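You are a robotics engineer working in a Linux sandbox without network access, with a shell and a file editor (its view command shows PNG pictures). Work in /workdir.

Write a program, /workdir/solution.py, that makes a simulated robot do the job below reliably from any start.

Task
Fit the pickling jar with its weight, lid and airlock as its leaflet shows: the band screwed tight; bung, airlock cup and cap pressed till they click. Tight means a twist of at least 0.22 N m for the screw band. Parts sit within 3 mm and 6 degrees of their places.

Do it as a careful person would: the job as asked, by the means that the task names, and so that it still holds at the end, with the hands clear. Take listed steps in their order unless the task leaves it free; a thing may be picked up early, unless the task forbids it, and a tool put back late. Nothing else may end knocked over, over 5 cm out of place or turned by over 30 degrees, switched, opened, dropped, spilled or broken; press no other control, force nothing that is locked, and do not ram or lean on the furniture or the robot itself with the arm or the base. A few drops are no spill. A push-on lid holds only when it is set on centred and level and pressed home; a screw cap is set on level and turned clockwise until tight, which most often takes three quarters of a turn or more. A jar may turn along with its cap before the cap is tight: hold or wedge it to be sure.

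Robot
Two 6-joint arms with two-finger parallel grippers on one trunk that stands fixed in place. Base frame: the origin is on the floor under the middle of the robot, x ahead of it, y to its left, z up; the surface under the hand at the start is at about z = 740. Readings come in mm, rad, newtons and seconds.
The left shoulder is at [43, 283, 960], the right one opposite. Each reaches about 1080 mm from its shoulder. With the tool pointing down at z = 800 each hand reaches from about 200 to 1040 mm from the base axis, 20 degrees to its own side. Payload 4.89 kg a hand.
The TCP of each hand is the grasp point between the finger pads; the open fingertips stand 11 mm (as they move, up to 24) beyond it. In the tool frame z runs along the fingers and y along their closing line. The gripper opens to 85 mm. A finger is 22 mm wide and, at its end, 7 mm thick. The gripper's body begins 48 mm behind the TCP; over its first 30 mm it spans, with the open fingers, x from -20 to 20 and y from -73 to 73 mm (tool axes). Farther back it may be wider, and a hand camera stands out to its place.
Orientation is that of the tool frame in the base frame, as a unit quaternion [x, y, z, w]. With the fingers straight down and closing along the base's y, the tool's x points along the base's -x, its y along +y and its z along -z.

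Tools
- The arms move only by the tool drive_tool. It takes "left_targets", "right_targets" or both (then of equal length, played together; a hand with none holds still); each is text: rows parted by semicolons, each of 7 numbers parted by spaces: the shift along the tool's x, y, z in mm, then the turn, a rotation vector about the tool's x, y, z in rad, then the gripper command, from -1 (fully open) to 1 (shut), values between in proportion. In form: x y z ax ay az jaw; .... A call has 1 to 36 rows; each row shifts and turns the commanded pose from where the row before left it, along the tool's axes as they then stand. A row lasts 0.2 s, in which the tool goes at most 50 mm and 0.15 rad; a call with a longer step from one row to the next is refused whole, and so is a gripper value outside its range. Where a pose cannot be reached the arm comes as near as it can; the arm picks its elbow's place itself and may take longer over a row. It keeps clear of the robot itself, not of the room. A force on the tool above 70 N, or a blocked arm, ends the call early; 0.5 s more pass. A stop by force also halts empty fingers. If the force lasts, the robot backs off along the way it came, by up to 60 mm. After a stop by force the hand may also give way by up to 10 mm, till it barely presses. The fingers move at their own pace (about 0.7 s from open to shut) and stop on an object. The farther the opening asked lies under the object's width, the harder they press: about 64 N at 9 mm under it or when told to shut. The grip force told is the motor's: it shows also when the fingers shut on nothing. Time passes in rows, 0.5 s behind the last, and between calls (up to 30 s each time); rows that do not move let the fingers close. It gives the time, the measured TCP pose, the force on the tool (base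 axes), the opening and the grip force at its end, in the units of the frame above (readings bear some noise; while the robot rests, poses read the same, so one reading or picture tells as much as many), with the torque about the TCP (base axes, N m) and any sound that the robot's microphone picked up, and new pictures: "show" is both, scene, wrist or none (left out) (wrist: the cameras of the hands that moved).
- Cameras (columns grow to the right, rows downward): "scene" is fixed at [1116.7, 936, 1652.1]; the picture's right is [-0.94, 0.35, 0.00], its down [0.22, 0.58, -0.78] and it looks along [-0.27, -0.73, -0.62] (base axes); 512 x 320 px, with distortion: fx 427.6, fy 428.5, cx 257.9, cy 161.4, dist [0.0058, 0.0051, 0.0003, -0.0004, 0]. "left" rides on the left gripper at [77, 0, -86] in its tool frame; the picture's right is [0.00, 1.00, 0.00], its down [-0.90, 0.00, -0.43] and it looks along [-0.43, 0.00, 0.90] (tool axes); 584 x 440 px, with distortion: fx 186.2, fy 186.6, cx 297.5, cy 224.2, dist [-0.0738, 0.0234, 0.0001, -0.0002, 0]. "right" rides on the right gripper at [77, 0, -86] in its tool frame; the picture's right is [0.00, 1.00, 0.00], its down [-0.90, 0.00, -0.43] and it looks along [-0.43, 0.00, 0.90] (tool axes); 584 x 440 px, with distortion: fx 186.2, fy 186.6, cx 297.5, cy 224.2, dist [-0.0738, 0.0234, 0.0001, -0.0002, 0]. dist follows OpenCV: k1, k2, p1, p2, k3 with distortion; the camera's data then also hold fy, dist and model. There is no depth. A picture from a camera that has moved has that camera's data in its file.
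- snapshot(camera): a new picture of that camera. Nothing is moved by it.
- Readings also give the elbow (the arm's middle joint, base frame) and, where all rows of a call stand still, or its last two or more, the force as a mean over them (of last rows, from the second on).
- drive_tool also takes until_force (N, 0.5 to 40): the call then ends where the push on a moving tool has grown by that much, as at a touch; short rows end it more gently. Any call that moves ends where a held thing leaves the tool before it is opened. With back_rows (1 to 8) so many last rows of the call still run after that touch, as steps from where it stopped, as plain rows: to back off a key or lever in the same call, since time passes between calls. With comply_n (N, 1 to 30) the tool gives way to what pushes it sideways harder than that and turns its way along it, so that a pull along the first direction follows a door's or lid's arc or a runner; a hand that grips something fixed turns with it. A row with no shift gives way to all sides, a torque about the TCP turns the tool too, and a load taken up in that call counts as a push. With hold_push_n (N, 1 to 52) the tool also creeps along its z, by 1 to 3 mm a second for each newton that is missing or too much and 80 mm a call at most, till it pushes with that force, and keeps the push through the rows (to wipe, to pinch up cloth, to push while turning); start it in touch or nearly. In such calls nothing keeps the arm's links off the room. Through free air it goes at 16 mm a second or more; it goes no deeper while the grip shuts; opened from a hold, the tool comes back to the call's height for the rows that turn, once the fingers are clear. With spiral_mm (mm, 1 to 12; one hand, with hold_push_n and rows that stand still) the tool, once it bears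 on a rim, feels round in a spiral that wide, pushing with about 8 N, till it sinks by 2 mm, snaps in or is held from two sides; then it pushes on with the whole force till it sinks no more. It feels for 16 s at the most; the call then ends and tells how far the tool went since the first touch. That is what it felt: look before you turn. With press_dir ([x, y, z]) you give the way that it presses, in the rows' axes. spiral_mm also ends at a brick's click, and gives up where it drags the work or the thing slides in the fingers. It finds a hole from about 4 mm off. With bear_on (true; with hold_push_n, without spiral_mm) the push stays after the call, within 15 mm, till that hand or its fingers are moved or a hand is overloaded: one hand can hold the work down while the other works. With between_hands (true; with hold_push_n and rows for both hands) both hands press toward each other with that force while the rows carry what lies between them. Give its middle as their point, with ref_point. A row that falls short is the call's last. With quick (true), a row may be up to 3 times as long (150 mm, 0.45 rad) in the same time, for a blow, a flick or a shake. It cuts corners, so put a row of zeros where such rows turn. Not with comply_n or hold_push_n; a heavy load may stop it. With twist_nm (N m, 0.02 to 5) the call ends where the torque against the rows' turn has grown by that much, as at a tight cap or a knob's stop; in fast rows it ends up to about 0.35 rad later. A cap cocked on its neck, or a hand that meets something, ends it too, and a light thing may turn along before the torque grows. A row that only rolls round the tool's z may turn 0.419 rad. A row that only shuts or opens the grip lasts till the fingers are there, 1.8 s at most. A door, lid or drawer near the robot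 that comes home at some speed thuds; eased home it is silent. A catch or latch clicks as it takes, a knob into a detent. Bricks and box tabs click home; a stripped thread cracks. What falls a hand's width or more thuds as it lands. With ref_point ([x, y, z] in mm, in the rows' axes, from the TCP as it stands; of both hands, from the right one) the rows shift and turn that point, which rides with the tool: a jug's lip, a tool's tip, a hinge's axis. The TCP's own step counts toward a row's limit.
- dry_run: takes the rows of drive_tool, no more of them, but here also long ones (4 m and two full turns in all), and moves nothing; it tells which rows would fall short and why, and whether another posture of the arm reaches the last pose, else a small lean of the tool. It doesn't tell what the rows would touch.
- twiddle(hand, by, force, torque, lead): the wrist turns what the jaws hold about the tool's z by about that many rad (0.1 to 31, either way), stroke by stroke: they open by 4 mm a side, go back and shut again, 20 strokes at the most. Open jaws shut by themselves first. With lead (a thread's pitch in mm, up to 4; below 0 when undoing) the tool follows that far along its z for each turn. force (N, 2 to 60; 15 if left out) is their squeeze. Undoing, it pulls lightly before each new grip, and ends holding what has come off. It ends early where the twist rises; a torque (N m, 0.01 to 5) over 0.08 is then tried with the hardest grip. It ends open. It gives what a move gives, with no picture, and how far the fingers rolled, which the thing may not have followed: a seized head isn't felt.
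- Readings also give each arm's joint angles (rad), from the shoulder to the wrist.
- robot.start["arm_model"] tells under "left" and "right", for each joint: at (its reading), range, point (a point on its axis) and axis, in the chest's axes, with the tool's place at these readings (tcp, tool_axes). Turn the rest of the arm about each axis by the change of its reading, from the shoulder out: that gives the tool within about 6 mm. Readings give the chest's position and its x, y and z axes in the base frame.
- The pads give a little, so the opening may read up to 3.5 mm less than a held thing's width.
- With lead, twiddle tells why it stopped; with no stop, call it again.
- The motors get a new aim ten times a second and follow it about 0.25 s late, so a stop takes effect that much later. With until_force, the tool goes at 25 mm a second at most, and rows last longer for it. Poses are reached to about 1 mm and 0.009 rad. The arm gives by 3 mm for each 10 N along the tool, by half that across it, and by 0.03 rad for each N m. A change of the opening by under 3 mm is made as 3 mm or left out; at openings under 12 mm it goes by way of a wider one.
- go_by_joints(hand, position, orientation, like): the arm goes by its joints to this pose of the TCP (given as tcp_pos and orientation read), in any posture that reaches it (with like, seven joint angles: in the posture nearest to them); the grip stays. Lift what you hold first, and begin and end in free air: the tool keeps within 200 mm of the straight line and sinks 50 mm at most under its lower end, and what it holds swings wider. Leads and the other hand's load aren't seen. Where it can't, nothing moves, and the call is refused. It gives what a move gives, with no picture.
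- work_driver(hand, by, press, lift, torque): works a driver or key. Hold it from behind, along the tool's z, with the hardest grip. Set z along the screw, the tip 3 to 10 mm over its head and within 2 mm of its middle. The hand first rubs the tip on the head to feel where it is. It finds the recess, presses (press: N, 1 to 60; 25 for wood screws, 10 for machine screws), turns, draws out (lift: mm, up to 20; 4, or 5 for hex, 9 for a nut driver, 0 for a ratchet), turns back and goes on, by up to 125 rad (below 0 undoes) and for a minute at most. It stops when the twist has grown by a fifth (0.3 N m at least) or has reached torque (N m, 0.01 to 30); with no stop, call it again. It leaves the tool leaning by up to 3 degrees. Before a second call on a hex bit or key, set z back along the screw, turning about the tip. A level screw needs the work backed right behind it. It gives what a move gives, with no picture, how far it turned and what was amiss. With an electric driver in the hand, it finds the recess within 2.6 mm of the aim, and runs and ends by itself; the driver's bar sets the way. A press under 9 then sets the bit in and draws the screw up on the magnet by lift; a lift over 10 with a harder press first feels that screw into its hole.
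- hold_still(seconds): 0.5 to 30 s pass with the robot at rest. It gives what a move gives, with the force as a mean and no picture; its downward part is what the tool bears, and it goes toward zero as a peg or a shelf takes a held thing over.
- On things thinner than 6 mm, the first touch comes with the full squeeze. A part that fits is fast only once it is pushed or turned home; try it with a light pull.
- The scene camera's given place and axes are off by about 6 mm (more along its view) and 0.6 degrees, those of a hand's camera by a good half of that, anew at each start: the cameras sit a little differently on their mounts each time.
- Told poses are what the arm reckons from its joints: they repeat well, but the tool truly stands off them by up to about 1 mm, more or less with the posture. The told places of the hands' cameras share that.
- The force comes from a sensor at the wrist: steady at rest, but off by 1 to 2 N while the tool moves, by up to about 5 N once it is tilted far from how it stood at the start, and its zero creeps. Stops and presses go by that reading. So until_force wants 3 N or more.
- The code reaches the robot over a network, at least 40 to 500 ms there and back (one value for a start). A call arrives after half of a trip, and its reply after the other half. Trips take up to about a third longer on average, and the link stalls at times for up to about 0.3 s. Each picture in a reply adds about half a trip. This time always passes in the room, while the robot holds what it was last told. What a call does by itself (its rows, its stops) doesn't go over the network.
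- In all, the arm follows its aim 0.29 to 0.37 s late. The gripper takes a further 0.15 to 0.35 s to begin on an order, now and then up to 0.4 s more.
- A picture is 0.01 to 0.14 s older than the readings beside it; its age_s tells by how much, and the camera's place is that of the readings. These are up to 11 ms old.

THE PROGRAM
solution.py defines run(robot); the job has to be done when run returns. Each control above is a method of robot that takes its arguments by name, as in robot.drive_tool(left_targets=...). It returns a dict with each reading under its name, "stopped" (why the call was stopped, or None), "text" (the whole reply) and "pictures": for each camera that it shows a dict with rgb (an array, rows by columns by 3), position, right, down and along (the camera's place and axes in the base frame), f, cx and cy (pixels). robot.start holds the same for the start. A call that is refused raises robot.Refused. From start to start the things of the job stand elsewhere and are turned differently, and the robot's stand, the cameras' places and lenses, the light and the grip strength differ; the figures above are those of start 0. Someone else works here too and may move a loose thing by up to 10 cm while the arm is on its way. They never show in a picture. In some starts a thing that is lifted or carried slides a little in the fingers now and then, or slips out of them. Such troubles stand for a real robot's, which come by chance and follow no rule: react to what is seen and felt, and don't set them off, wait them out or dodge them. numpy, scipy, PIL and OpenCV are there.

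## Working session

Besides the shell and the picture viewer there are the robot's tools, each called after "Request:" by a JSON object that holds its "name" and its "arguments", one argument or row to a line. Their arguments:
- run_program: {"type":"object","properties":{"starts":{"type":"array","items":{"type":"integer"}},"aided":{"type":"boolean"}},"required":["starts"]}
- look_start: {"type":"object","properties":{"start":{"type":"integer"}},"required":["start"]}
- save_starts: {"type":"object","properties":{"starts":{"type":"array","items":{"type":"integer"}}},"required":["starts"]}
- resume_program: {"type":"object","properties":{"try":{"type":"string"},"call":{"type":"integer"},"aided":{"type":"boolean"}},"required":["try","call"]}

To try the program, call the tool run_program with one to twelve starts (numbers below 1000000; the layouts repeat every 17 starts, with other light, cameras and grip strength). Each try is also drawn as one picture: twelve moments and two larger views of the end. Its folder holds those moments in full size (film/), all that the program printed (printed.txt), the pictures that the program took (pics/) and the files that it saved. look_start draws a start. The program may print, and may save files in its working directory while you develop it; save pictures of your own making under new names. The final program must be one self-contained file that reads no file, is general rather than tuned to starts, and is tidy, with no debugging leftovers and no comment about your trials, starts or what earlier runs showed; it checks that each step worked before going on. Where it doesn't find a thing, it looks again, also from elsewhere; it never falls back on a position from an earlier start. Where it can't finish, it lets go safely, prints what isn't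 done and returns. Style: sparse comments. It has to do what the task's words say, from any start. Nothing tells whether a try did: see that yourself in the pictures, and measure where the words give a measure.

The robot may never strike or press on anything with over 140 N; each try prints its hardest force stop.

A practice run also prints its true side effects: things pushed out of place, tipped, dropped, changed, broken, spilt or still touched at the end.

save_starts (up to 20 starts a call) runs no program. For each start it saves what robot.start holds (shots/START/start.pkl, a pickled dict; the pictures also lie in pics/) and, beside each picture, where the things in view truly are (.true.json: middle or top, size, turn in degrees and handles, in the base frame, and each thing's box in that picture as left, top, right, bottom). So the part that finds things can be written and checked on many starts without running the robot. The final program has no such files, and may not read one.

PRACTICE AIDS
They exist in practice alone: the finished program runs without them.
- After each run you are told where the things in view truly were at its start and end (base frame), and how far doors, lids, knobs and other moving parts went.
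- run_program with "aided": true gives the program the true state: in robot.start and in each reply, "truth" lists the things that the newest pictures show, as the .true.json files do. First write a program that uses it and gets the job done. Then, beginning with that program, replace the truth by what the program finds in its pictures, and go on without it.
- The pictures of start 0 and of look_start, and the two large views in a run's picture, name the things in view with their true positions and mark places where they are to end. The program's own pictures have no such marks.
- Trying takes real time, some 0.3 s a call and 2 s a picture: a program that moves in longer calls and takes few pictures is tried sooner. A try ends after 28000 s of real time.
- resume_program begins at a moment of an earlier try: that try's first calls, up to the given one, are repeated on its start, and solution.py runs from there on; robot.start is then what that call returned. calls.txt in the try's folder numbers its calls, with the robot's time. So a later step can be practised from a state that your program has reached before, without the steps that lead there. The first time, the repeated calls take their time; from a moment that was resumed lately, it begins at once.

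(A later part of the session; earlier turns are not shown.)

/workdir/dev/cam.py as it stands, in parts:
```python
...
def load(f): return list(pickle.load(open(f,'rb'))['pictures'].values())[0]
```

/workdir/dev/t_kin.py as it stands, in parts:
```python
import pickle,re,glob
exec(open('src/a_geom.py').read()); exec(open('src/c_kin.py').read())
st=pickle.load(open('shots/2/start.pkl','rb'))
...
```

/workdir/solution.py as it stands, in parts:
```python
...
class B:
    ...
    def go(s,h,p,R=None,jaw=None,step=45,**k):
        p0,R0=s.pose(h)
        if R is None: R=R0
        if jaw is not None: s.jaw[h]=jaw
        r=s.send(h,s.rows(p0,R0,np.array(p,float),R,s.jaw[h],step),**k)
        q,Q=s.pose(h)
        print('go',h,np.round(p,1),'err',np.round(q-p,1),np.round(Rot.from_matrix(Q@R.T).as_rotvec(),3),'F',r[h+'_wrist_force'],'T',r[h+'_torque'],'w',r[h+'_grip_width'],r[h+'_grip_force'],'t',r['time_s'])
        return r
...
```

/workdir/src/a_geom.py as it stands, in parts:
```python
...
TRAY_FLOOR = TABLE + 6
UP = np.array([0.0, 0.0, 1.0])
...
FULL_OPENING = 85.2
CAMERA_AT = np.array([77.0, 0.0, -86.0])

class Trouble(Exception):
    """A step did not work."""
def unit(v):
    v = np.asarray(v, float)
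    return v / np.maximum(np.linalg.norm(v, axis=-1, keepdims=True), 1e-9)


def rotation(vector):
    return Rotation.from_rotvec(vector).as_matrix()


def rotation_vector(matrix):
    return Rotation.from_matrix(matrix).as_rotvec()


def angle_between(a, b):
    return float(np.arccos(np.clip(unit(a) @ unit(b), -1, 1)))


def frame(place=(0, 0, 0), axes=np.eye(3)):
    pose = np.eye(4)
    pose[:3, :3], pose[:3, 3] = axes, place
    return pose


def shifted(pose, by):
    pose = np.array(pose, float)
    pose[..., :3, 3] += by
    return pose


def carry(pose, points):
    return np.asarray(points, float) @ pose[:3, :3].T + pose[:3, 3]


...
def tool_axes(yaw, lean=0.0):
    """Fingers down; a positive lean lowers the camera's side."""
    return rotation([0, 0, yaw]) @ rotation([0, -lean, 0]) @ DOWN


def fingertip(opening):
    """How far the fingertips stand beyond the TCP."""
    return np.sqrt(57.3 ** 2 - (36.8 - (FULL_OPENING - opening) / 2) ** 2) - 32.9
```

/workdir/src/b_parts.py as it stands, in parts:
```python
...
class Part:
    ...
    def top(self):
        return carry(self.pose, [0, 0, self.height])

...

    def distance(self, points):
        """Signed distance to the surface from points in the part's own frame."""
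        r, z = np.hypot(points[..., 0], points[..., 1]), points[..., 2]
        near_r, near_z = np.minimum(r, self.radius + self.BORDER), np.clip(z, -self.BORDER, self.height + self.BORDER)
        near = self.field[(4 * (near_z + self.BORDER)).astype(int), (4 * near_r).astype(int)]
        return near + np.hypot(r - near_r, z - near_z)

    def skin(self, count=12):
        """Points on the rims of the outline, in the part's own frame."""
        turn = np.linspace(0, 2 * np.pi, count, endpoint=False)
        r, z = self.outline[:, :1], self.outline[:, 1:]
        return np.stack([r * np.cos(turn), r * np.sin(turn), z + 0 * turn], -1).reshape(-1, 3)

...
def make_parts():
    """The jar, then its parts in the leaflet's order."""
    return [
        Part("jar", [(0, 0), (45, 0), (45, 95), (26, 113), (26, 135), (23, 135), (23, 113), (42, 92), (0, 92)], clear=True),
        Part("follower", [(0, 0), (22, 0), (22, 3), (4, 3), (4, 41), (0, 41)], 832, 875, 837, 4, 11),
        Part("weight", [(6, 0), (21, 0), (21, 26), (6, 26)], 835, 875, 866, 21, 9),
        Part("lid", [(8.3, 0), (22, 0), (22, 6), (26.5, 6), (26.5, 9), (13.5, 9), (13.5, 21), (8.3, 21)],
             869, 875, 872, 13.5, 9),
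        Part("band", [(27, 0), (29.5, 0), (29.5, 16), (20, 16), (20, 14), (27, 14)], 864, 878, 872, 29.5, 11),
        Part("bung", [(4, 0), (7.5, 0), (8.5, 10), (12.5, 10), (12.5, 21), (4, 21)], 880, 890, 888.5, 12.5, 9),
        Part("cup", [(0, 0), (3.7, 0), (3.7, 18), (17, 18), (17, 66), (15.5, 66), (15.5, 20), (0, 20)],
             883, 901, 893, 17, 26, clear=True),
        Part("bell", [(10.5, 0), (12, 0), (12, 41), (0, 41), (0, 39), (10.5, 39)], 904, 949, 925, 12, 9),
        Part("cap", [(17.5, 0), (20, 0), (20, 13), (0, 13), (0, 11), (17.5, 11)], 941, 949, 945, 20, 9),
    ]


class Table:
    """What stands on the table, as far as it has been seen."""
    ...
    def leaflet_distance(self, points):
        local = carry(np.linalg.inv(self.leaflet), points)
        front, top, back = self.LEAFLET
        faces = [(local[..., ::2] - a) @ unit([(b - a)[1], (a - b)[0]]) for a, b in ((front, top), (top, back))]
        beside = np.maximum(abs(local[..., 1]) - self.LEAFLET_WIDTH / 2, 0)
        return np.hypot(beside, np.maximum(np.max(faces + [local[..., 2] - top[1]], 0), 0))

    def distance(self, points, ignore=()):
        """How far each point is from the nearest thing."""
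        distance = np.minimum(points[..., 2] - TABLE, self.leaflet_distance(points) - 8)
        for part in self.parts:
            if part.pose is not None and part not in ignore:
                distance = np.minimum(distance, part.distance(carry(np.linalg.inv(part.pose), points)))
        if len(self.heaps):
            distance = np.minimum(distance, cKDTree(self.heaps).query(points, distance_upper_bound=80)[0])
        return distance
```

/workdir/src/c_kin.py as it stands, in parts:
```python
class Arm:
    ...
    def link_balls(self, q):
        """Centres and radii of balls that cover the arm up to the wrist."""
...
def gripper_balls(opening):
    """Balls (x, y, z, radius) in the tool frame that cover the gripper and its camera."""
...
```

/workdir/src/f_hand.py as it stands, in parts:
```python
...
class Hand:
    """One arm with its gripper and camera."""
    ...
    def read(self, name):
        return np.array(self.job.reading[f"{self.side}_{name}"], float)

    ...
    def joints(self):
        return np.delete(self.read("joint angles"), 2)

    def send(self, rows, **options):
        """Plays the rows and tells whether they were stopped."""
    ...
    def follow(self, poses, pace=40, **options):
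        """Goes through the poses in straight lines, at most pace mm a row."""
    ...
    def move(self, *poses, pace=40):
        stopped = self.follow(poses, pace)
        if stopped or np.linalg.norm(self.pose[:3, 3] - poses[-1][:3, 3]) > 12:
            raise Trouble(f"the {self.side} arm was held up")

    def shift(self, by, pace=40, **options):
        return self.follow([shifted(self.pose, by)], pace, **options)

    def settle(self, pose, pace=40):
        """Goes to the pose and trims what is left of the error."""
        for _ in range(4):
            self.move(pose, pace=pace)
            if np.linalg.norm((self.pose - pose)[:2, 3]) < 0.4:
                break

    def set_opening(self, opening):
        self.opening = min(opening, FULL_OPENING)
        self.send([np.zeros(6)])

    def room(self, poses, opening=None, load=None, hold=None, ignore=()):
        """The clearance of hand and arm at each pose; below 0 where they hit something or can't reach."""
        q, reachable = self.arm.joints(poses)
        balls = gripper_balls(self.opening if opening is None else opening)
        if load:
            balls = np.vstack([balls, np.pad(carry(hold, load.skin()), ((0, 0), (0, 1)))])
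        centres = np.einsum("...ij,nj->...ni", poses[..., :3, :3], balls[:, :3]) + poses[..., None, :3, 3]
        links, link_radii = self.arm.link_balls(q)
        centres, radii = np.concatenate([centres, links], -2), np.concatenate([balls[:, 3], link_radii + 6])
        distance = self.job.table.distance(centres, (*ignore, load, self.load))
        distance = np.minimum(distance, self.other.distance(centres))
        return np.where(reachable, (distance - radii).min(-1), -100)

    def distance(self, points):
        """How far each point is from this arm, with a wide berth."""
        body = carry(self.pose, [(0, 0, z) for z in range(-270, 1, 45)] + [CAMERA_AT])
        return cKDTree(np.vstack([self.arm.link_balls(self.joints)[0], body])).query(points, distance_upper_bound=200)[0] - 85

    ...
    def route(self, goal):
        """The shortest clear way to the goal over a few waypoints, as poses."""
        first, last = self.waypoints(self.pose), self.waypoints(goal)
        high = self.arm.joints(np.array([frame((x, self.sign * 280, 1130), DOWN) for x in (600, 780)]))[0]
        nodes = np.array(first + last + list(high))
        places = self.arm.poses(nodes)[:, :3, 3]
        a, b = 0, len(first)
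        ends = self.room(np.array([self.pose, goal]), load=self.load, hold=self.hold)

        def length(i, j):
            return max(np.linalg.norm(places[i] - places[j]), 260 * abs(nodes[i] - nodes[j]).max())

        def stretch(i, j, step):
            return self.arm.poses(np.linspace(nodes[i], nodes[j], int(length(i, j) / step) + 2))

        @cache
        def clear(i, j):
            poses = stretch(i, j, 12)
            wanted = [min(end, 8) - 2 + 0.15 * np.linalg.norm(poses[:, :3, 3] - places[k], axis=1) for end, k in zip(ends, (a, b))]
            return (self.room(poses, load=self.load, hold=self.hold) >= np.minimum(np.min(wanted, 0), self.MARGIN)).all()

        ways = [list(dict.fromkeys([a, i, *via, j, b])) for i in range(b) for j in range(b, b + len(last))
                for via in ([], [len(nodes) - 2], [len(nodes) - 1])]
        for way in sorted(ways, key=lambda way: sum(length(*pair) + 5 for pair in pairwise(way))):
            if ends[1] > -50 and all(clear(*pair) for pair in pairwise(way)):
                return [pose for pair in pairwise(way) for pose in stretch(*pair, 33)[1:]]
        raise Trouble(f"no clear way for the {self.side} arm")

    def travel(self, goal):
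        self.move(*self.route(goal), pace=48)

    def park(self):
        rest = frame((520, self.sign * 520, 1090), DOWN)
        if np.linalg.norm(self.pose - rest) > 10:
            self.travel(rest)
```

```bash
cd /workdir && python3 - <<'E'
import re
s=open('src/f_hand.py').read()
old=s[s.index('    def room(self'):s.index('    def distance(self, points):')]
new='''    def balls(self, poses, opening, points=()):
        """Centres and radii of balls that cover the arm, the gripper and points in the tool frame."""
        q, reachable = self.arm.joints(poses)
        balls = np.vstack([gripper_balls(opening), np.pad(np.reshape(points, (-1, 3)), ((0, 0), (0, 1)))])
        centres = np.einsum("...ij,nj->...ni", poses[..., :3, :3], balls[:, :3]) + poses[..., None, :3, 3]
        links, link_radii = self.arm.link_balls(q)
        radii = np.concatenate([balls[:, 3], link_radii + 6])
        return np.concatenate([centres, links], -2), radii + np.where(reachable, 0, 1000)[..., None]

    def room(self, poses):
        """The clearance of arm and load at each pose in transit; far below 0 out of reach."""
        centres, radii = self.balls(poses, self.opening, carry(self.hold, self.load.skin()) if self.load else ())
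        distances = [self.job.table.distance(centres, self.load), self.other.distance(centres), centres[..., 2] - TABLE - 15]
        return (np.min(distances, 0) - radii).min(-1)

'''
s=s.replace(old,new).replace(", load=self.load, hold=self.hold)",")")
open('src/f_hand.py','w').write(s)
s=open('src/b_parts.py').read()
s=s.replace('''    def distance(self, points, ignore=()):
        """How far each point is from the nearest thing."""
        distance = np.minimum(points[..., 2] - TABLE, self.leaflet_distance(points) - 8)
        for part in self.parts:
            if part.pose is not None and part not in ignore:''','''    def distance(self, points, but=None):
        """How far each point is from the nearest thing."""
        distance = self.leaflet_distance(points) - 8
        for part in self.parts:
            if part.pose is not None and part is not but:''')
open('src/b_parts.py','w').write(s)
E
cat > src/g_job.py <<'E'
class Job:
    """The steps of the leaflet."""

    NUDGES = [(0, 0), (0, 0)] + [(r * np.cos(a), r * np.sin(a)) for r in (1.2, 2.4) for a in np.arange(5) * 0.8 * np.pi]

    def __init__(self, robot):
        self.robot, self.reading, self.heard = robot, robot.start, ""
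        self.table = Table()
        self.jar, *self.parts = self.table.parts
        self.hands = left, right = Hand(self, "left"), Hand(self, "right")
        left.other, right.other = right, left

    def options(self, hand, part, at, hold, opening):
        """Tool poses all round a part that lies at a pose, and what each costs."""
        poses = at @ np.array([frame(axes=rotation(UP * turn)) for turn in np.arange(24) * np.pi / 12]) @ np.linalg.inv(hold)
        centres, radii = hand.balls(np.array([poses, shifted(poses, 20 * UP), shifted(poses, 45 * UP)]), opening)
        room = (self.table.distance(centres, part) - radii).min(-1)
        height = (centres[0, ..., 2] - radii[0]).min(-1) - TABLE
        cost = 2 * np.maximum(10 - room.min(0), 0) + 0.5 * np.maximum(25 - room[-1], 0) + self.table.clutter(centres[0], radii[0])
        cost += 15 * np.arccos(np.clip(-poses[:, 2, 2], -1, 1)) + 8 * np.maximum(-poses[:, 2, 0], 0)
        cost += np.linalg.norm(hand.arm.joints(poses)[0] - hand.joints, axis=1)
        level = abs(poses[:, 2, 1]) < (0.25 if at[2, 2] > 0.9 else 0.1)
        return poses, np.where(level & (room.min(0) > 0) & (height > 1), cost, np.inf)

    def choose(self, part, holds, opening, hands, then=None):
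        """The best hand, hold and tool pose at the part; with then, the hold must suit that pose of the part too."""
        best = np.inf, None
        for hand in hands:
            for hold in holds:
                poses, cost = self.options(hand, part, part.pose, hold, opening)
                if then is not None and cost.min() < best[0]:
                    cost = cost + self.options(hand, part, then, hold, 2 * part.grip_radius)[1].min()
                if cost.min() < best[0]:
                    best = cost.min(), (hand, hold, poses[cost.argmin()])
        if best[1] is None:
            raise Trouble(f"no hand can get at the {part.name}")
        return best[1]

    def inspect(self, hand, part, axes):
        """Measures a part from two sides with the tool's axes as given."""
        views = []
        for side in (-1, 1):
            spots = [(x, side * y, z) for z in (45, 65, 90, 120, 160) for x, y in ((55, 40), (25, 70), (55, 0), (0, 90))]
            poses = np.array([frame(part.top - axes @ spot, axes) for spot in spots])
            clear = hand.room(poses) > 14
            if clear.any():
                hand.travel(poses[clear.argmax()])
                views.append(self.look(hand, "inspect " + part.name))
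        if not views or not self.measure(part, views):
            raise Trouble(f"the {part.name} is not where it was")

    def grasp(self, part, leans, then=None):
        """Closes a hand on the part and returns that hand."""
        holds, opening = [part.hold(np.radians(lean)) for lean in leans], 2 * part.grip_radius + 11
        hand, hold, pose = self.choose(part, holds, opening, self.hands, then)
        hand.other.park()
        hand.set_opening(opening)
        self.inspect(hand, part, pose[:3, :3])
        hand, hold, pose = self.choose(part, holds, opening, [hand], then)
        offset = np.linalg.inv(part.pose) @ pose
        hand.travel(shifted(pose, 45 * UP))
        for gap in (part.grip_depth + 8, 0):
            if not self.measure(part, [self.look(hand, "approach " + part.name)]):
                raise Trouble(f"the {part.name} has been moved")
            if hand.follow([shifted(part.pose @ offset, gap * UP)], 10 if gap else 3, until_force=4):
                raise Trouble(f"the fingers met something at the {part.name}")
        if not self.measure(part, [self.look(hand, "at " + part.name)]):
            raise Trouble(f"the {part.name} has been moved")
        hand.settle(part.pose @ offset)
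        hand.set_opening(2 * part.grip_radius - 10)
        if abs(hand.read("grip_width") - 2 * part.grip_radius + 1) > 3:
            raise Trouble(f"the fingers missed the {part.name}")
        hand.load, hand.hold = part, np.linalg.inv(hand.pose) @ part.pose
        hand.hold[1, 3] = 0
        self.measure_load(hand, self.look(hand, "held " + part.name))
        return hand

    def release(self, hand):
        part, hand.load = hand.load, None
        part.pose = hand.pose @ hand.hold
        hand.set_opening(2 * part.grip_radius + (5 if part.name == "follower" else 9))
        hand.move(shifted(hand.pose, UP * max(part.grip_depth + 22, part.entry + 45 - hand.pose[2, 3])), pace=12)

    def set_on(self, part):
        """Picks the part up and lowers it onto what is already fitted."""
        below = self.table.parts[self.parts.index(part)]
        upright = part.tilt < 0.4
        leans = (0, -10, 10, -20, 20, -30, 30, -45) if upright else (-45, -60, -75, -90, 90, 75, 60, 45)
        hand = self.grasp(part, leans, frame((*below.top[:2], part.entered)))
        hand.move(shifted(hand.pose, 45 * UP), pace=15)
        poses, cost = self.options(hand, part, frame((*below.top[:2], part.entered)), hand.hold, hand.opening + 10)
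        axes = poses[cost.argmin(), :3, :3]
        self.inspect(hand, below, axes)
        spin = rotation_vector(axes @ hand.hold[:3, :3]) * UP

        def over(height, nudge=(0, 0)):
            return frame((*(below.top[:2] + nudge), height), rotation(spin)) @ np.linalg.inv(hand.hold)

        hand.travel(over(part.entry + 22))
        for nudge in self.NUDGES:
            hand.move(over(part.entry + 8, nudge), pace=10)
            self.measure_load(hand, self.look(hand, "over " + part.name))
            hand.settle(over(part.entry + 4, nudge), pace=10)
            hand.shift(UP * (part.seat - part.entry - 6), 1.5, until_force=3.5)
            self.look(hand, "in " + part.name)
            print(part.name, "foot", (hand.pose @ hand.hold)[:3, 3].round(1), below.top.round(1))
            if (hand.pose @ hand.hold)[2, 3] < part.entered:
                break
        else:
            raise Trouble(f"the {part.name} does not go in")
        self.release(hand)
        part.pose = frame((*below.top[:2], part.seat))
        self.inspect(hand, part, hand.pose[:3, :3])

    def push(self, hand, limit):
        """Presses down until something clicks, and eases off again."""
        self.heard, rest = "", hand.read("wrist_force")
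        for _ in range(30):
            force = hand.read("wrist_force") - rest
            print("   push", force.round(1), hand.pose[:3, 3], self.heard)
            if "snap" in self.heard or force[2] > limit:
                break
            hand.shift([*np.clip(0.1 * force[:2], -0.4, 0.4), -4], 1.5)
        hand.shift(UP * 0.5 * (hand.read("wrist_force") - rest)[2], 10)
        return "snap" in self.heard

    def press_top(self, part):
        holds = [np.linalg.inv(frame(UP * (part.height + 11 * abs(np.sin(lean))) - tool_axes(0, lean) @ (9 * np.sign(lean), 0, fingertip(0)) * [1, 1, 0]
                                     - UP * tool_axes(0, lean)[2, 2] * fingertip(0), tool_axes(0, lean))) for lean in (0, -0.15, -0.3)]
        hand, hold, pose = self.choose(part, holds, 0, self.hands)
        hand.other.park()
        hand.set_opening(0)
        self.inspect(hand, part, pose[:3, :3])
        hand, hold, pose = self.choose(part, holds, 0, [hand])
        hand.travel(shifted(pose, 25 * UP))
        hand.settle(shifted(pose, 6 * UP), 10)
        hand.shift(-14 * UP, 1.5, until_force=3.5)
        clicked = self.push(hand, 50)
        hand.shift(25 * UP, 12)
        self.inspect(hand, part, pose[:3, :3])
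        if not clicked:
            raise Trouble(f"the {part.name} did not click")

    def press_held(self, part):
        hand = self.grasp(part, (0, -10, 10, -20, 20))
        clicked = self.push(hand, 55)
        self.release(hand)
        self.inspect(hand, part, hand.pose[:3, :3])
        if not clicked:
            raise Trouble(f"the {part.name} did not click")

    def screw(self, band):
        hand = self.grasp(band, (0,))
        for _ in range(6):
            left = 2.85 - hand.arm.inward * hand.joints[5]
            count = int(left / 0.15)
            rest = hand.read("torque")
            stopped = count > 0 and hand.send([(0, 0, 0.15 * 4 / 2 / np.pi, 0, 0, 0.15)] * count, twist_nm=0.1)
            print("   turned", left, hand.joints[5], stopped, hand.read("wrist_force"), hand.read("torque"), hand.pose[:3, 3])
            if stopped:
                break
            hand.load = None
            hand.set_opening(2 * band.grip_radius + 10)
            hand.send([(0, 0, 0, 0, 0, -(2.8 + hand.arm.inward * hand.joints[5]) / 15)] * 15)
            hand.set_opening(2 * band.grip_radius - 10)
            hand.load = band
        self.release(hand)
        self.inspect(hand, band, hand.pose[:3, :3])

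    def fit(self, part):
        for attempt in range(4):
            try:
                self.set_on(part)
                break
            except Trouble as trouble:
                print("Trying again:", trouble)
                self.recover(part)
        else:
            raise Trouble(f"the {part.name} is not fitted")
        fasten = {"band": self.screw, "bung": self.press_top, "cup": self.press_held, "cap": self.press_top}
        if part.name in fasten:
            fasten[part.name](part)
E
cat > dev/aid1.py <<'E'
import pickle
NAMES={'jar':'pickling jar','follower':'pickle follower','weight':'stone weight','lid':'pickling lid','band':'screw band','bung':'rubber bung','cup':'airlock cup','bell':'airlock bell','cap':'airlock cap'}
def true_pose(part,t):
    tilt=np.radians(t['tilt']); yaw=np.radians(t['yaw'])
    ax=rotation([0,0,yaw])@rotation([tilt,0,0])@UP if t['tilt']>20 else UP
    foot=np.array(t['centre'])-ax*part.height/2
    if t['tilt']<3: foot[2]=t['foot_top_z'][0]
    if t['tilt']<=20: return frame(foot)
    y=unit(np.cross(UP,ax)) if abs(ax[2])<.99 else np.array([0,1.,0])
    return frame(foot,np.column_stack([np.cross(y,ax),y,ax]))
Table.clutter=lambda self,c,r: 0
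class Aided(Job):
    def __init__(s,robot):
        super().__init__(robot); s.truth={}; s.log=[]; s.up(robot.start)
    def up(s,r):
        for t in r.get('truth') or []: s.truth[t['name']]=t
    def look(s,hand,tag):
        r=s.robot.snapshot(camera=hand.side if hand else 'scene'); s.up(r)
        p=list(r['pictures'].values())[0]
        e=dict(tag=tag,side=hand and hand.side,pic={k:v for k,v in p.items() if k!='rgb'},png=cv2.imencode('.png',p['rgb'])[1],truth=r.get('truth'),all=dict(s.truth),t=s.reading['time_s'])
        if hand: e.update(pose=hand.pose,width=float(hand.read('grip_width')),load=hand.load and hand.load.name,hold=hand.hold,q={h.side:h.joints for h in s.hands})
        s.log.append(e); n=NAMES.get(tag.split()[-1]); t=s.truth.get(n)
        print('%3d %6.1f %-18s'%(len(s.log)-1,e['t'],tag),hand and hand.side,hand and hand.pose[:3,3],hand and 'w %.1f/%.0f'%(e['width'],hand.read('grip_force')),t and (t['centre'],t['tilt'],t['foot_top_z']))
        return e
    def measure(s,part,views):
        new=true_pose(part,s.truth[NAMES[part.name]]); d=np.linalg.norm((new-part.pose)[:3,3])
        if d>1.5: print('   CHANGED',part.name,(new-part.pose)[:3,3].round(1))
        part.pose=new; return d<15
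    def measure_load(s,hand,view):
        t=s.truth[NAMES[hand.load.name]]; P=hand.pose@hand.hold
        d=np.array(t['centre'])-carry(P,[0,0,hand.load.height/2]); dt=t['tilt']-np.degrees(angle_between(P[:3,2],UP))
        print('   load off',d.round(1),'tilt',round(dt,1), 'SLID' if np.linalg.norm(d)>2.5 or abs(dt)>2.5 else '')
        if np.linalg.norm(d)>2: hand.hold=np.linalg.inv(hand.pose)@shifted(P,d)
    def world(s):
        for p in s.table.parts:
            if NAMES[p.name] in s.truth: p.pose=true_pose(p,s.truth[NAMES[p.name]])
        t=s.truth['pickling leaflet']; s.table.leaflet=frame((*t['centre'][:2],TABLE),rotation([0,0,np.radians(t['yaw']-90)]))
        t=s.truth.get('green t-shirt')
        if t:
            print('shirt',t)
            g=np.array([(x,y,z) for x in np.linspace(-.5,.5,15) for y in np.linspace(-.5,.5,15) for z in np.linspace(0,1,5) if x*x+y*y+.25*z*z<=.25])
            s.table.heaps=g*[t['size'][0],t['size'][1],t['foot_top_z'][1]-TABLE]@rotation([0,0,np.radians(t['yaw'])]).T+[*t['centre'][:2],TABLE]
    def survey(s):
        s.look(None,'scene')
        for h in s.hands: s.look(h,'start')
        for h in s.hands:
            for x,y,z,yaw,lean in ((700,330,1070,0,-0.2),(850,330,1060,0,0.2),(800,130,1060,0.9,0),(700,480,1070,0,0)):
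                h.move(frame((x,h.sign*y,z),tool_axes(-h.sign*yaw,lean))); s.look(h,'survey')
        s.world()
    def calibrate(s):
        for h in s.hands:
            h.other.park()
            spot=np.array([min(s.jar.top[0]+20,800),s.jar.top[1]+h.sign*110,940])
            for yaw,lean,dx in ((-2.2,0,0),(-1.1,0,0),(0,0,0),(1.1,0,0),(2.2,0,0),(0,.35,-20),(0,-.35,-20),(0,0,-60)):
                pose=frame(spot+[dx,0,0],tool_axes(yaw,lean))
                if h.room(pose[None])[0]>15: h.travel(pose); s.look(h,'calib')
    def recover(s,part):
        for h in s.hands:
            if h.load:
                s.look(h,'lost '+part.name); h.load=None
            if h.pose[2,3]<1000: h.shift(UP*40,10)
        s.look(None,'scene '+part.name)
        h=min(s.hands,key=lambda h:np.linalg.norm(h.pose[:3,3]-part.top)); s.look(h,'search '+part.name)
        s.world()
def run(robot):
    np.set_printoptions(suppress=True,precision=2,linewidth=200)
    job=Aided(robot)
    try:
        job.survey(); job.calibrate()
        for part in job.parts: job.fit(part)
        print('ALL DONE')
    except Trouble as t: print('TROUBLE',t)
    finally: pickle.dump(job.log,open('log.pkl','wb'))
E
cat > dev/build.sh <<'E'
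#!/bin/bash
# usage: build.sh [extra dev files]
cd /workdir; python3 - "$@" <<'P'
import glob,sys
open('solution.py','w').write('\n\n\n'.join(open(f).read().strip('\n') for f in sorted(glob.glob('src/*.py'))+sys.argv[1:])+'\n')
P
python3 -c "import ast;ast.parse(open('solution.py').read())"
E
chmod +x dev/build.sh
cat > dev/fake.py <<'E'
"""Kinematic stand-in for the robot: checks the planner on all layouts."""
import sys,pickle,glob,json,numpy as np,time,io,contextlib
sys.path.insert(0,'/workdir'); import solution as S
class Fake:
    class Refused(Exception): pass
    def __init__(s,n):
        s.start=pickle.load(open(f'/workdir/shots/{n}/start.pkl','rb')); T={}
        for f in glob.glob(f'/workdir/shots/{n}/pics/*.true.json'):
            d=json.load(open(f)); d=d if isinstance(d,list) else d.get('things',d)
            for t in d: T[t['name']]=t
        s.start['truth']=list(T.values()); s.r=dict(s.start); s.rows=0
    def drive_tool(s,left_targets=None,right_targets=None,**k):
        side='left' if left_targets else 'right'; h=s.job.hands[side=='right']; P=h.pose
        for row in (left_targets or right_targets).split(';'):
            v=np.array(row.split(),float); assert np.linalg.norm(v[:3])<=50 and np.linalg.norm(v[3:6])<=(.419 if not v[3:5].any() else .1501),v
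            P=P@S.frame(v[:3],S.rotation(v[3:6])); s.rows+=1
        r=dict(s.r); r[side+'_tcp_pos']=P[:3,3]; r[side+'_orientation']=S.Rotation.from_matrix(P[:3,:3]).as_quat()
        r[side+'_joint angles']=np.insert(h.arm.joints(P)[0],2,0); r[side+'_grip_width']=h.opening+9.5; r['stopped']=None; r['heard']='snap'; r['time_s']=s.rows*.2
        s.r=r; return r
class J(S.Aided):
    def look(s,h,tag):
        if tag.startswith(('at','in ')):
            P=h.pose; print('  ',tag,h.side,'lean %.0f'%np.degrees(np.arcsin(-P[2,0])),'heading %.0f'%np.degrees(np.arctan2(-P[1,0],-P[0,0])),h.joints.round(2))
    def measure(s,p,v): return True
    def measure_load(s,h,v): pass
    def recover(s,p): raise S.Trouble('gave up')
for n in map(int,sys.argv[2:]):
    f=Fake(n); j=f.job=J(f); t=time.time(); out=io.StringIO()
    with contextlib.redirect_stdout(out):
        try:
            j.survey(); j.calibrate()
            for p in j.parts: j.fit(p)
        except S.Trouble as e: print('TROUBLE',e)
    L=out.getvalue().splitlines()
    print(n,'rows',f.rows,'cpu %.1f'%(time.time()-t),[l for l in L if 'TROUBLE' in l or 'again' in l])
    for l in L:
        if 'heading' in l and (sys.argv[1]=='v' or not ('lean 0 ' in l or 'lean -0 ' in l)): print(l)
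E
dev/build.sh dev/aid1.py && python3 dev/fake.py q $(seq 0 16)
```

```text
Traceback (most recent call last):
  File "/workdir/dev/fake.py", line 31, in <module>
    j.survey(); j.calibrate()
    ~~~~~~~~^^
  File "/workdir/solution.py", line 631, in survey
    s.world()
    ~~~~~~~^^
  File "/workdir/solution.py", line 624, in world
    s.table.heaps=g*[t['size'][0],t['size'][1],t['foot_top_z'][1]-TABLE]@rotation([0,0,np.radians(t['yaw'])]).T+[*t['centre'][:2],TABLE]
                     ~^^^^^^^^
KeyError: 'size'
```

```bash
cd /workdir && grep -h -A12 "t-shirt" shots/0/pics/000_right.true.json | tr -d ' \n' | grep -o '"name":"greent-shirt.\{0,200\}'; sed -i "s/s.table.heaps=g\*\[t\['size'\]\[0\],t\['size'\]\[1\],t\['foot_top_z'\]\[1\]-TABLE\]@rotation(\[0,0,np.radians(t\['yaw'\])\]).T+/s.table.heaps=g*[230,220,100]+/" dev/aid1.py; dev/build.sh dev/aid1.py && python3 dev/fake.py q $(seq 0 16)
```

```text
"name":"greent-shirt","centre":[741.0,-512.0,772.0],"corners":[[785.0,-413.0,742.0],[641.0,-583.0,743.0],[690.0,-613.0,744.0],[858.0,-465.0,748.0]],"top_z":851.0,"own_corners":[[745.0,-591.0,741.0],[737.0,-519.0,741.0],[
0 rows 1624 cpu 4.5 []
   at bung left lean -10 heading -120 [ 0.25  1.23  0.56  1.84  1.74 -1.85]
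   in bung left lean -10 heading -135 [ 0.42  1.12  0.44  1.63  1.73 -1.94]
   at cup left lean 15 heading 80 [0.23 0.81 1.42 2.22 1.83 1.62]
   in cup left lean -75 heading 105 [0.11 1.05 1.22 3.2  0.45 2.56]
   at bell left lean -10 heading -60 [ 0.24  1.06  0.8   1.75  1.7  -0.8 ]
   in bell left lean -10 heading -165 [ 0.41  1.03  0.54  1.7   1.68 -2.48]
   at cap left lean -20 heading -165 [ 0.09  1.24  0.69  2.26  1.69 -2.81]
   in cap left lean -20 heading 180 [ 0.42  0.89  0.85  2.06  1.71 -2.75]
1 rows 1456 cpu 3.8 []
   in cup right lean -90 heading -145 [-0.    1.09  0.79  0.31  0.52  0.  ]
2 rows 1465 cpu 6.2 []
   in cup right lean -90 heading 24 [-0.02  0.89  1.19  0.51  0.54 -0.  ]
3 rows 1532 cpu 5.0 []
   in cup left lean -90 heading -64 [-0.06  1.02  0.93  0.38  0.32 -0.  ]
4 rows 1093 cpu 3.3 ['Trying again: no hand can get at the cup', 'TROUBLE gave up']
5 rows 1403 cpu 4.8 []
6 rows 1410 cpu 3.4 []
7 rows 1498 cpu 4.4 []
   at bell left lean -10 heading -15 [ 0.06  0.81  1.28  1.92  1.61 -0.2 ]
   in bell left lean -10 heading -135 [ 0.39  0.99  0.6   1.65  1.73 -1.97]
   at cap left lean -30 heading 165 [0.   1.5  0.23 2.24 1.44 2.92]
   in cap left lean -30 heading 135 [0.27 0.73 1.23 2.42 1.32 2.68]
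8 rows 1163 cpu 3.3 ['Trying again: the bung is not where it was', 'TROUBLE gave up']
   at cup right lean 15 heading 70 [ 0.56  1.04  1.02  2.27  1.41 -0.65]
9 rows 302 cpu 0.8 ['Trying again: no clear way for the right arm', 'TROUBLE gave up']
   at follower right lean -10 heading -30 [0.21 1.25 0.43 1.55 1.45 0.72]
10 rows 1471 cpu 6.1 []
   at cup left lean 15 heading 86 [0.24 1.25 0.54 1.74 1.83 1.75]
   in cup left lean -75 heading 75 [0.1  0.93 1.07 1.45 0.31 1.  ]
11 rows 1525 cpu 6.7 []
   in cup left lean 90 heading -122 [ 0.16  1.06  1.52  4.15  0.68 -0.  ]
12 rows 1088 cpu 4.1 ['Trying again: no hand can get at the cup', 'TROUBLE gave up']
13 rows 1161 cpu 4.7 ['Trying again: the bung is not where it was', 'TROUBLE gave up']
   at cup left lean 15 heading -152 [-0.06  0.77  1.43  1.96  1.46 -2.72]
14 rows 1549 cpu 4.6 []
   at bung left lean -10 heading -75 [ 0.28  1.2   0.59  1.7   1.72 -1.02]
   in bung left lean -10 heading -150 [ 0.4   1.08  0.55  1.73  1.71 -2.22]
   at cup left lean 15 heading 91 [0.17 0.95 1.13 2.03 1.83 1.76]
   in cup left lean -75 heading 75 [0.08 1.16 0.59 1.16 0.32 0.95]
   at cup left lean -10 heading 90 [0.32 1.08 0.44 1.58 1.41 1.89]
   at bell left lean -10 heading 75 [0.1  0.77 1.4  2.14 1.4  1.41]
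   in bell left lean -10 heading 120 [0.33 1.   0.59 1.72 1.46 2.43]
   at cap left lean -30 heading 120 [-0.02  1.33  0.52  2.13  1.12  2.14]
   in cap left lean -30 heading 90 [0.22 0.94 0.76 1.82 1.06 1.83]
15 rows 1517 cpu 5.1 []
   in cup left lean -90 heading 132 [-0.04  0.92  1.13  0.48  0.3   0.  ]
16 rows 1477 cpu 7.1 []
   in cup right lean -90 heading 159 [-0.09  0.99  1.    0.42  0.35 -0.  ]
```

```bash
cd /workdir && python3 - <<'E'
s=open('src/g_job.py').read()
old=s[s.index('    def options(self'):s.index('    def choose(self')]
new='''    def options(self, hand, part, at, hold, opening):
        """Tool poses all round a part that lies at a pose, and what each costs."""
        poses = at @ np.array([frame(axes=rotation(UP * turn)) for turn in np.arange(36) * np.pi / 18]) @ np.linalg.inv(hold)
        rise = 45 if at is part.pose else part.entry + 22 - at[2, 3]
        centres, radii = hand.balls(np.array([shifted(poses, share * rise * UP) for share in (0, 0.4, 1)]), opening)
        room = (self.table.distance(centres, part) - radii).min(-1)
        floor = min(carry(at, part.skin())[:, 2].min(), TRAY_FLOOR)
        height = (centres[0, ..., 2] - np.where(radii[0] > 10, radii[0] + 24, radii[0])).min(-1) - floor
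        q = hand.arm.joints(poses)[0]
        cost = 2 * np.maximum(10 - room.min(0), 0) + 0.5 * np.maximum(25 - room[-1], 0) + self.table.clutter(centres[0], radii[0])
        lean = np.arccos(np.clip(-poses[:, 2, 2], -1, 1))
        cost += 10 * lean * (1 + lean) + 6 * np.maximum(-poses[:, 2, 0], 0) + 25 * abs(poses[:, 2, 1]) * (at is part.pose)
        cost += np.linalg.norm(q - hand.joints, axis=1) + 20 * np.maximum(abs(q[:, 4] - np.pi / 2) - 0.8, 0)
        return poses, np.where((room.min(0) > 0) & (height > 1), cost, np.inf)

'''
s=s.replace(old,new)
old=s[s.index('        views = []\n        for side in (-1, 1):'):s.index('        if not views or not self.measure')]
new='''        views = []
        for side in (-1, 1):
            rays = [(side * u, v, 1) for u, v in ((0.3, -0.35), (0.6, -0.1), (0, -0.5), (0.75, 0.15), (0.6, -0.6))]
            spots = [carry(CAMERA, distance * unit(ray)) for distance in (135, 160, 190, 240) for ray in rays]
            turns = [axes] + [tool_axes(yaw, lean) for lean in (0, -0.4, 0.4) for yaw in (0, 1.6, -1.6, 2.7, -2.7)]
            poses = np.array([frame(part.top - turn @ spot, turn) for turn in turns for spot in spots])
            clear = hand.room(poses) > 14
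            if clear.any():
                hand.travel(poses[clear.argmax()])
                views.append(self.look(hand, "inspect " + part.name))
'''
s=s.replace(old,new)
open('src/g_job.py','w').write(s)
s=open('src/a_geom.py').read()
s=s.replace('CAMERA_AT = np.array([77.0, 0.0, -86.0])','CAMERA = np.array([[0, -0.903, -0.43, 77], [1, 0, 0, 0], [0, -0.43, 0.903, -86], [0, 0, 0, 1]])')
open('src/a_geom.py','w').write(s)
s=open('src/f_hand.py').read().replace('[CAMERA_AT]','[CAMERA[:3, 3]]'); open('src/f_hand.py','w').write(s)
s=open('src/b_parts.py').read().replace('leaflet_distance(points) - 8','leaflet_distance(points) - 5'); open('src/b_parts.py','w').write(s)
E
sed -i "s/P=h.pose; print('  ',tag,h.side,'lean %.0f'%np.degrees(np.arcsin(-P\[2,0\]))/P=h.pose; print('  ',tag,h.side,'roll %.0f'%np.degrees(np.arcsin(P[2,1])),'lean %.0f'%np.degrees(np.arcsin(-P[2,0]))/" dev/fake.py
dev/build.sh dev/aid1.py && python3 dev/fake.py q $(seq 0 16)
```

```text
0 rows 1830 cpu 9.3 []
   at bung left roll -0 lean -10 heading -110 [ 0.25  1.27  0.48  1.77  1.74 -1.67]
   in bung left roll -0 lean -10 heading -130 [ 0.43  1.15  0.39  1.59  1.74 -1.85]
   at cup left roll -0 lean 15 heading 80 [0.23 0.81 1.42 2.22 1.83 1.62]
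   in cup left roll 0 lean -75 heading 120 [0.16 1.01 1.34 3.52 0.72 2.83]
   at bell left roll 0 lean -10 heading -50 [ 0.23  1.07  0.78  1.71  1.67 -0.63]
   in bell left roll 0 lean -10 heading -170 [ 0.41  1.01  0.56  1.72  1.67 -2.57]
   at cap left roll 0 lean -20 heading -170 [ 0.08  1.23  0.71  2.28  1.66 -2.9 ]
   in cap left roll -0 lean -20 heading 170 [ 0.4   0.87  0.89  2.1   1.65 -2.93]
1 rows 1517 cpu 6.6 []
   at cup left roll 0 lean 30 heading 147 [0.23 1.08 0.83 1.41 1.74 2.84]
   in cup left roll 0 lean -60 heading 110 [0.25 0.69 1.74 3.2  0.77 2.51]
2 rows 1434 cpu 7.6 []
   at cup right roll -0 lean 15 heading 89 [ 0.55  0.91  1.27  2.32  1.35 -0.98]
   in cup right roll 0 lean -75 heading -40 [0.07 0.92 0.96 0.67 0.83 0.25]
3 rows 1496 cpu 8.4 []
   at cup left roll -0 lean 30 heading 13 [-0.42  0.57  2.45  3.54  1.47 -0.17]
   in cup left roll -0 lean -60 heading 50 [0.04 1.   0.71 0.9  0.81 0.58]
4 rows 1089 cpu 6.0 ['Trying again: no hand can get at the cup', 'TROUBLE gave up']
5 rows 1373 cpu 6.1 []
6 rows 1382 cpu 4.9 []
7 rows 1637 cpu 8.2 []
   at bell left roll -0 lean -10 heading 70 [-0.01  0.74  1.44  2.12  1.41  1.21]
   in bell left roll -0 lean -10 heading 80 [0.29 0.98 0.6  1.6  1.4  1.69]
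   at cap left roll 0 lean 30 heading -10 [ 0.01  1.5   0.23  2.25  1.49 -0.14]
   in cap left roll -0 lean 30 heading -30 [ 0.31  0.72  1.25  2.48  1.46 -0.19]
8 rows 1539 cpu 7.8 []
   at cup right roll -0 lean 15 heading 70 [ 0.56  1.04  1.02  2.27  1.41 -0.65]
   in cup right roll 0 lean -75 heading -60 [0.1  1.07 0.7  0.78 0.49 0.52]
9 rows 1243 cpu 5.0 ['Trying again: no hand can get at the cup', 'TROUBLE gave up']
   at follower right roll 0 lean 10 heading -10 [0.26 1.04 0.92 2.12 1.64 0.43]
   in follower right roll 0 lean 10 heading 20 [0.46 1.17 0.46 1.8  1.59 0.11]
   at weight right roll 0 lean -10 heading 20 [ 0.04  0.87  1.23  1.94  1.62 -0.3 ]
   in weight right roll 0 lean -10 heading -170 [ 0.47  1.19  0.45  1.8   1.62 -2.85]
   at band right roll 0 lean -10 heading 40 [ 0.18  1.    1.01  1.86  1.66 -0.51]
   in band right roll 0 lean -10 heading -180 [ 0.48  1.21  0.36  1.73  1.65 -2.67]
10 rows 1522 cpu 6.4 []
   at cup left roll 0 lean 15 heading 86 [0.24 1.25 0.54 1.74 1.83 1.75]
   in cup left roll 0 lean -75 heading 60 [0.12 1.23 0.4  0.65 0.48 0.55]
11 rows 1538 cpu 6.7 []
   at cup left roll -10 lean 15 heading 5 [0.22 0.67 1.83 2.81 1.47 0.3 ]
   in cup left roll 0 lean -75 heading 120 [0.17 0.88 1.66 3.71 0.74 2.84]
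12 rows 1079 cpu 4.3 ['Trying again: no hand can get at the cup', 'TROUBLE gave up']
13 rows 1463 cpu 7.9 []
   at cup left roll 0 lean -45 heading 28 [-0.12  1.07  0.9   1.22  1.31  0.27]
   in cup left roll -0 lean 45 heading 50 [0.61 0.85 1.08 2.01 2.35 1.44]
14 rows 1865 cpu 9.0 []
   at bung left roll -0 lean -10 heading -80 [ 0.28  1.19  0.62  1.73  1.73 -1.11]
   in bung left roll -0 lean -10 heading -130 [ 0.41  1.15  0.38  1.58  1.74 -1.86]
   at cup left roll 0 lean -30 heading -89 [ 0.24  1.03  1.02  1.91  2.08 -1.27]
   in cup left roll -0 lean 60 heading -60 [ 0.17  0.88  1.35  3.07  0.84 -0.54]
   at cup right roll -0 lean -10 heading -70 [0.27 1.06 0.46 1.51 1.4  1.49]
   at bell right roll -0 lean -10 heading -80 [0.51 1.19 0.59 1.84 1.41 1.92]
   in bell right roll 0 lean -10 heading -100 [0.27 0.96 0.64 1.68 1.41 2.02]
   at cap left roll 0 lean -20 heading 160 [0.07 1.31 0.54 2.19 1.48 2.88]
   in cap left roll -0 lean -20 heading 140 [0.33 0.86 0.91 2.09 1.45 2.79]
15 rows 1515 cpu 7.8 []
   at cup left roll 0 lean 30 heading -63 [-0.25  0.61  2.01  2.75  1.06 -1.31]
   in cup left roll -0 lean -60 heading 50 [0.07 0.88 0.95 1.03 0.79 0.6 ]
16 rows 1527 cpu 6.9 []
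   at cup left roll 10 lean 15 heading 51 [0.48 0.78 1.47 2.11 1.86 1.42]
   in cup left roll 0 lean -75 heading 110 [0.26 0.92 1.55 3.6  0.65 2.78]
```

```bash
cd /workdir && python3 - <<'E'
import json
for s in (9,12,4):
    for c in ('scene','left','right'):
        d=json.load(open(f'shots/{s}/pics/000_{c}.true.json')); d=d if isinstance(d,list) else d.get('things',d)
        print(s,c,[(t['name'],t['centre'],t['yaw'],t['box']) for t in d if t['name'] in('airlock cup','pickling leaflet')])
from PIL import Image
M=Image.new('RGB',(1800,1200))
for i,(f,b) in enumerate([('shots/9/pics/000_scene.png',(160,40,360,240)),('shots/9/pics/000_left.png',(190,130,390,330)),('shots/12/pics/000_left.png',(140,120,340,320)),('shots/12/pics/000_scene.png',(160,40,360,240))]):
    M.paste(Image.open(f).crop(b).resize((600,600),Image.LANCZOS),(600*(i%3),600*(i//3)))
import pickle
for i,f in enumerate(['runs/004_start0/s002_leaf.pkl','runs/004_start0/s017_cup.pkl']):
    M.paste(Image.fromarray(list(pickle.load(open(f,'rb'))['pictures'].values())[0]['rgb']),(600+600*i,600))
M.save('v/m1.png')
E
```

```text
9 scene [('airlock cup', [679.0, 240.0, 757.0], -179.0, [245, 145, 260, 161]), ('pickling leaflet', [570.0, 159.0, 873.0], 91.0, [132, 59, 269, 207])]
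9 left [('airlock cup', [679.0, 240.0, 757.0], -179.0, [259, 205, 284, 219]), ('pickling leaflet', [570.0, 159.0, 873.0], 91.0, [-114, 107, 360, 208])]
9 right [('airlock cup', [679.0, 240.0, 757.0], -179.0, [440, 231, 472, 245]), ('pickling leaflet', [570.0, 159.0, 873.0], 91.0, [334, 129, 730, 234])]
12 scene [('airlock cup', [640.0, 61.0, 757.0], -152.0, [284, 174, 304, 189]), ('pickling leaflet', [511.0, -66.0, 873.0], 89.0, [243, 54, 366, 195])]
12 left [('airlock cup', [640.0, 61.0, 757.0], -152.0, [230, 212, 256, 232]), ('pickling leaflet', [511.0, -66.0, 873.0], 89.0, [-142, 103, 274, 211])]
12 right [('airlock cup', [640.0, 61.0, 757.0], -152.0, [387, 210, 415, 228]), ('pickling leaflet', [511.0, -66.0, 873.0], 89.0, [231, 113, 682, 209])]
4 scene [('airlock cup', [966.0, 166.0, 757.0], -6.0, [211, 210, 228, 234]), ('pickling leaflet', [576.0, 19.0, 873.0], 94.0, [245, 39, 381, 195])]
4 left [('airlock cup', [966.0, 166.0, 757.0], -6.0, [259, 314, 282, 327]), ('pickling leaflet', [576.0, 19.0, 873.0], 94.0, [-137, 124, 292, 242])]Traceback (most recent call last):
  File "<stdin>", line 5, in <module>
KeyError: 'box'
```

View /workdir/v/m1.png

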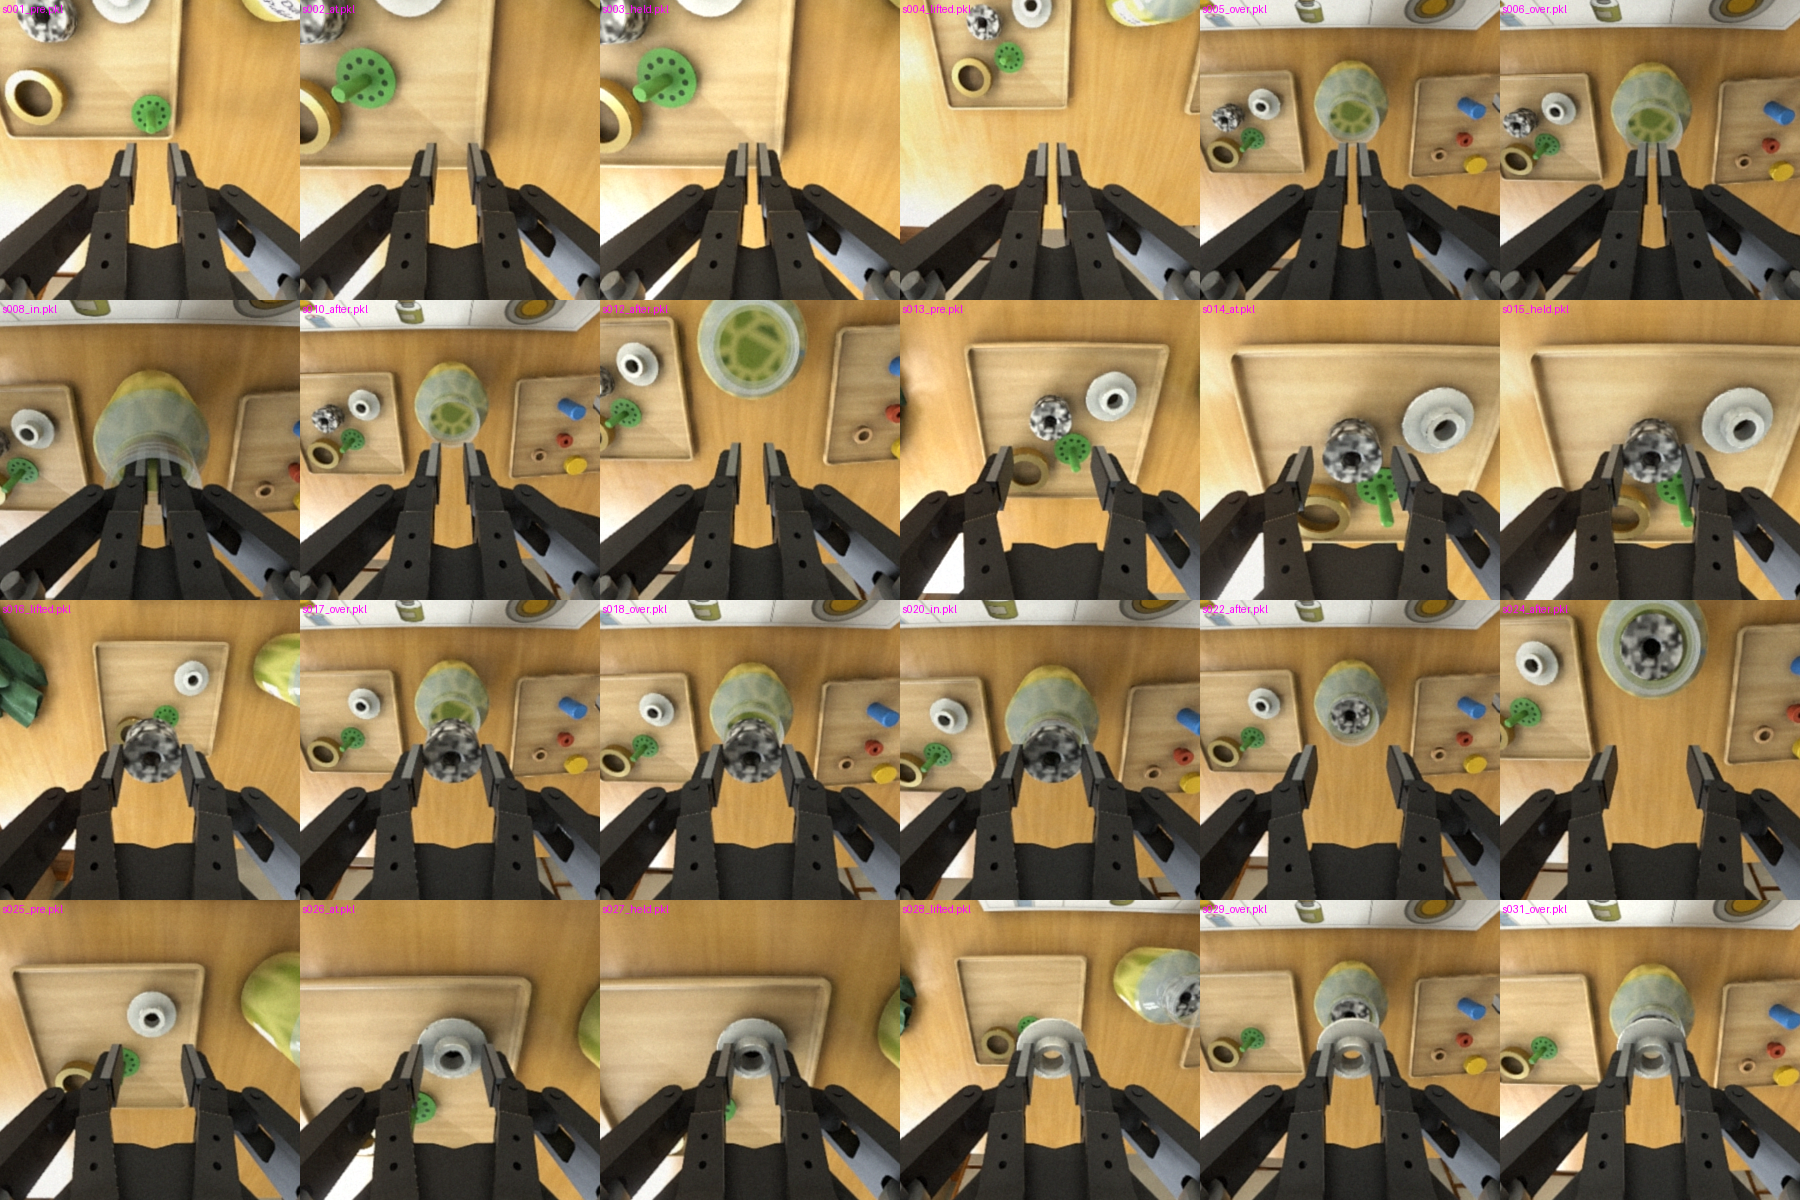

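```bash
cd /workdir && python3 - <<'E'
from PIL import Image
import pickle
M=Image.new('RGB',(1600,400))
for i,(f,b) in enumerate([('shots/9/pics/000_scene.png',(210,110,300,200)),('shots/9/pics/000_left.png',(220,160,330,270)),('shots/12/pics/000_left.png',(190,165,300,275)),('shots/4/pics/000_left.png',(215,255,325,365))]):
    M.paste(Image.open(f).crop(b).resize((400,400),Image.LANCZOS),(400*i,0))
M.save('v/m1.png')
E
```

```text
(no output)
```

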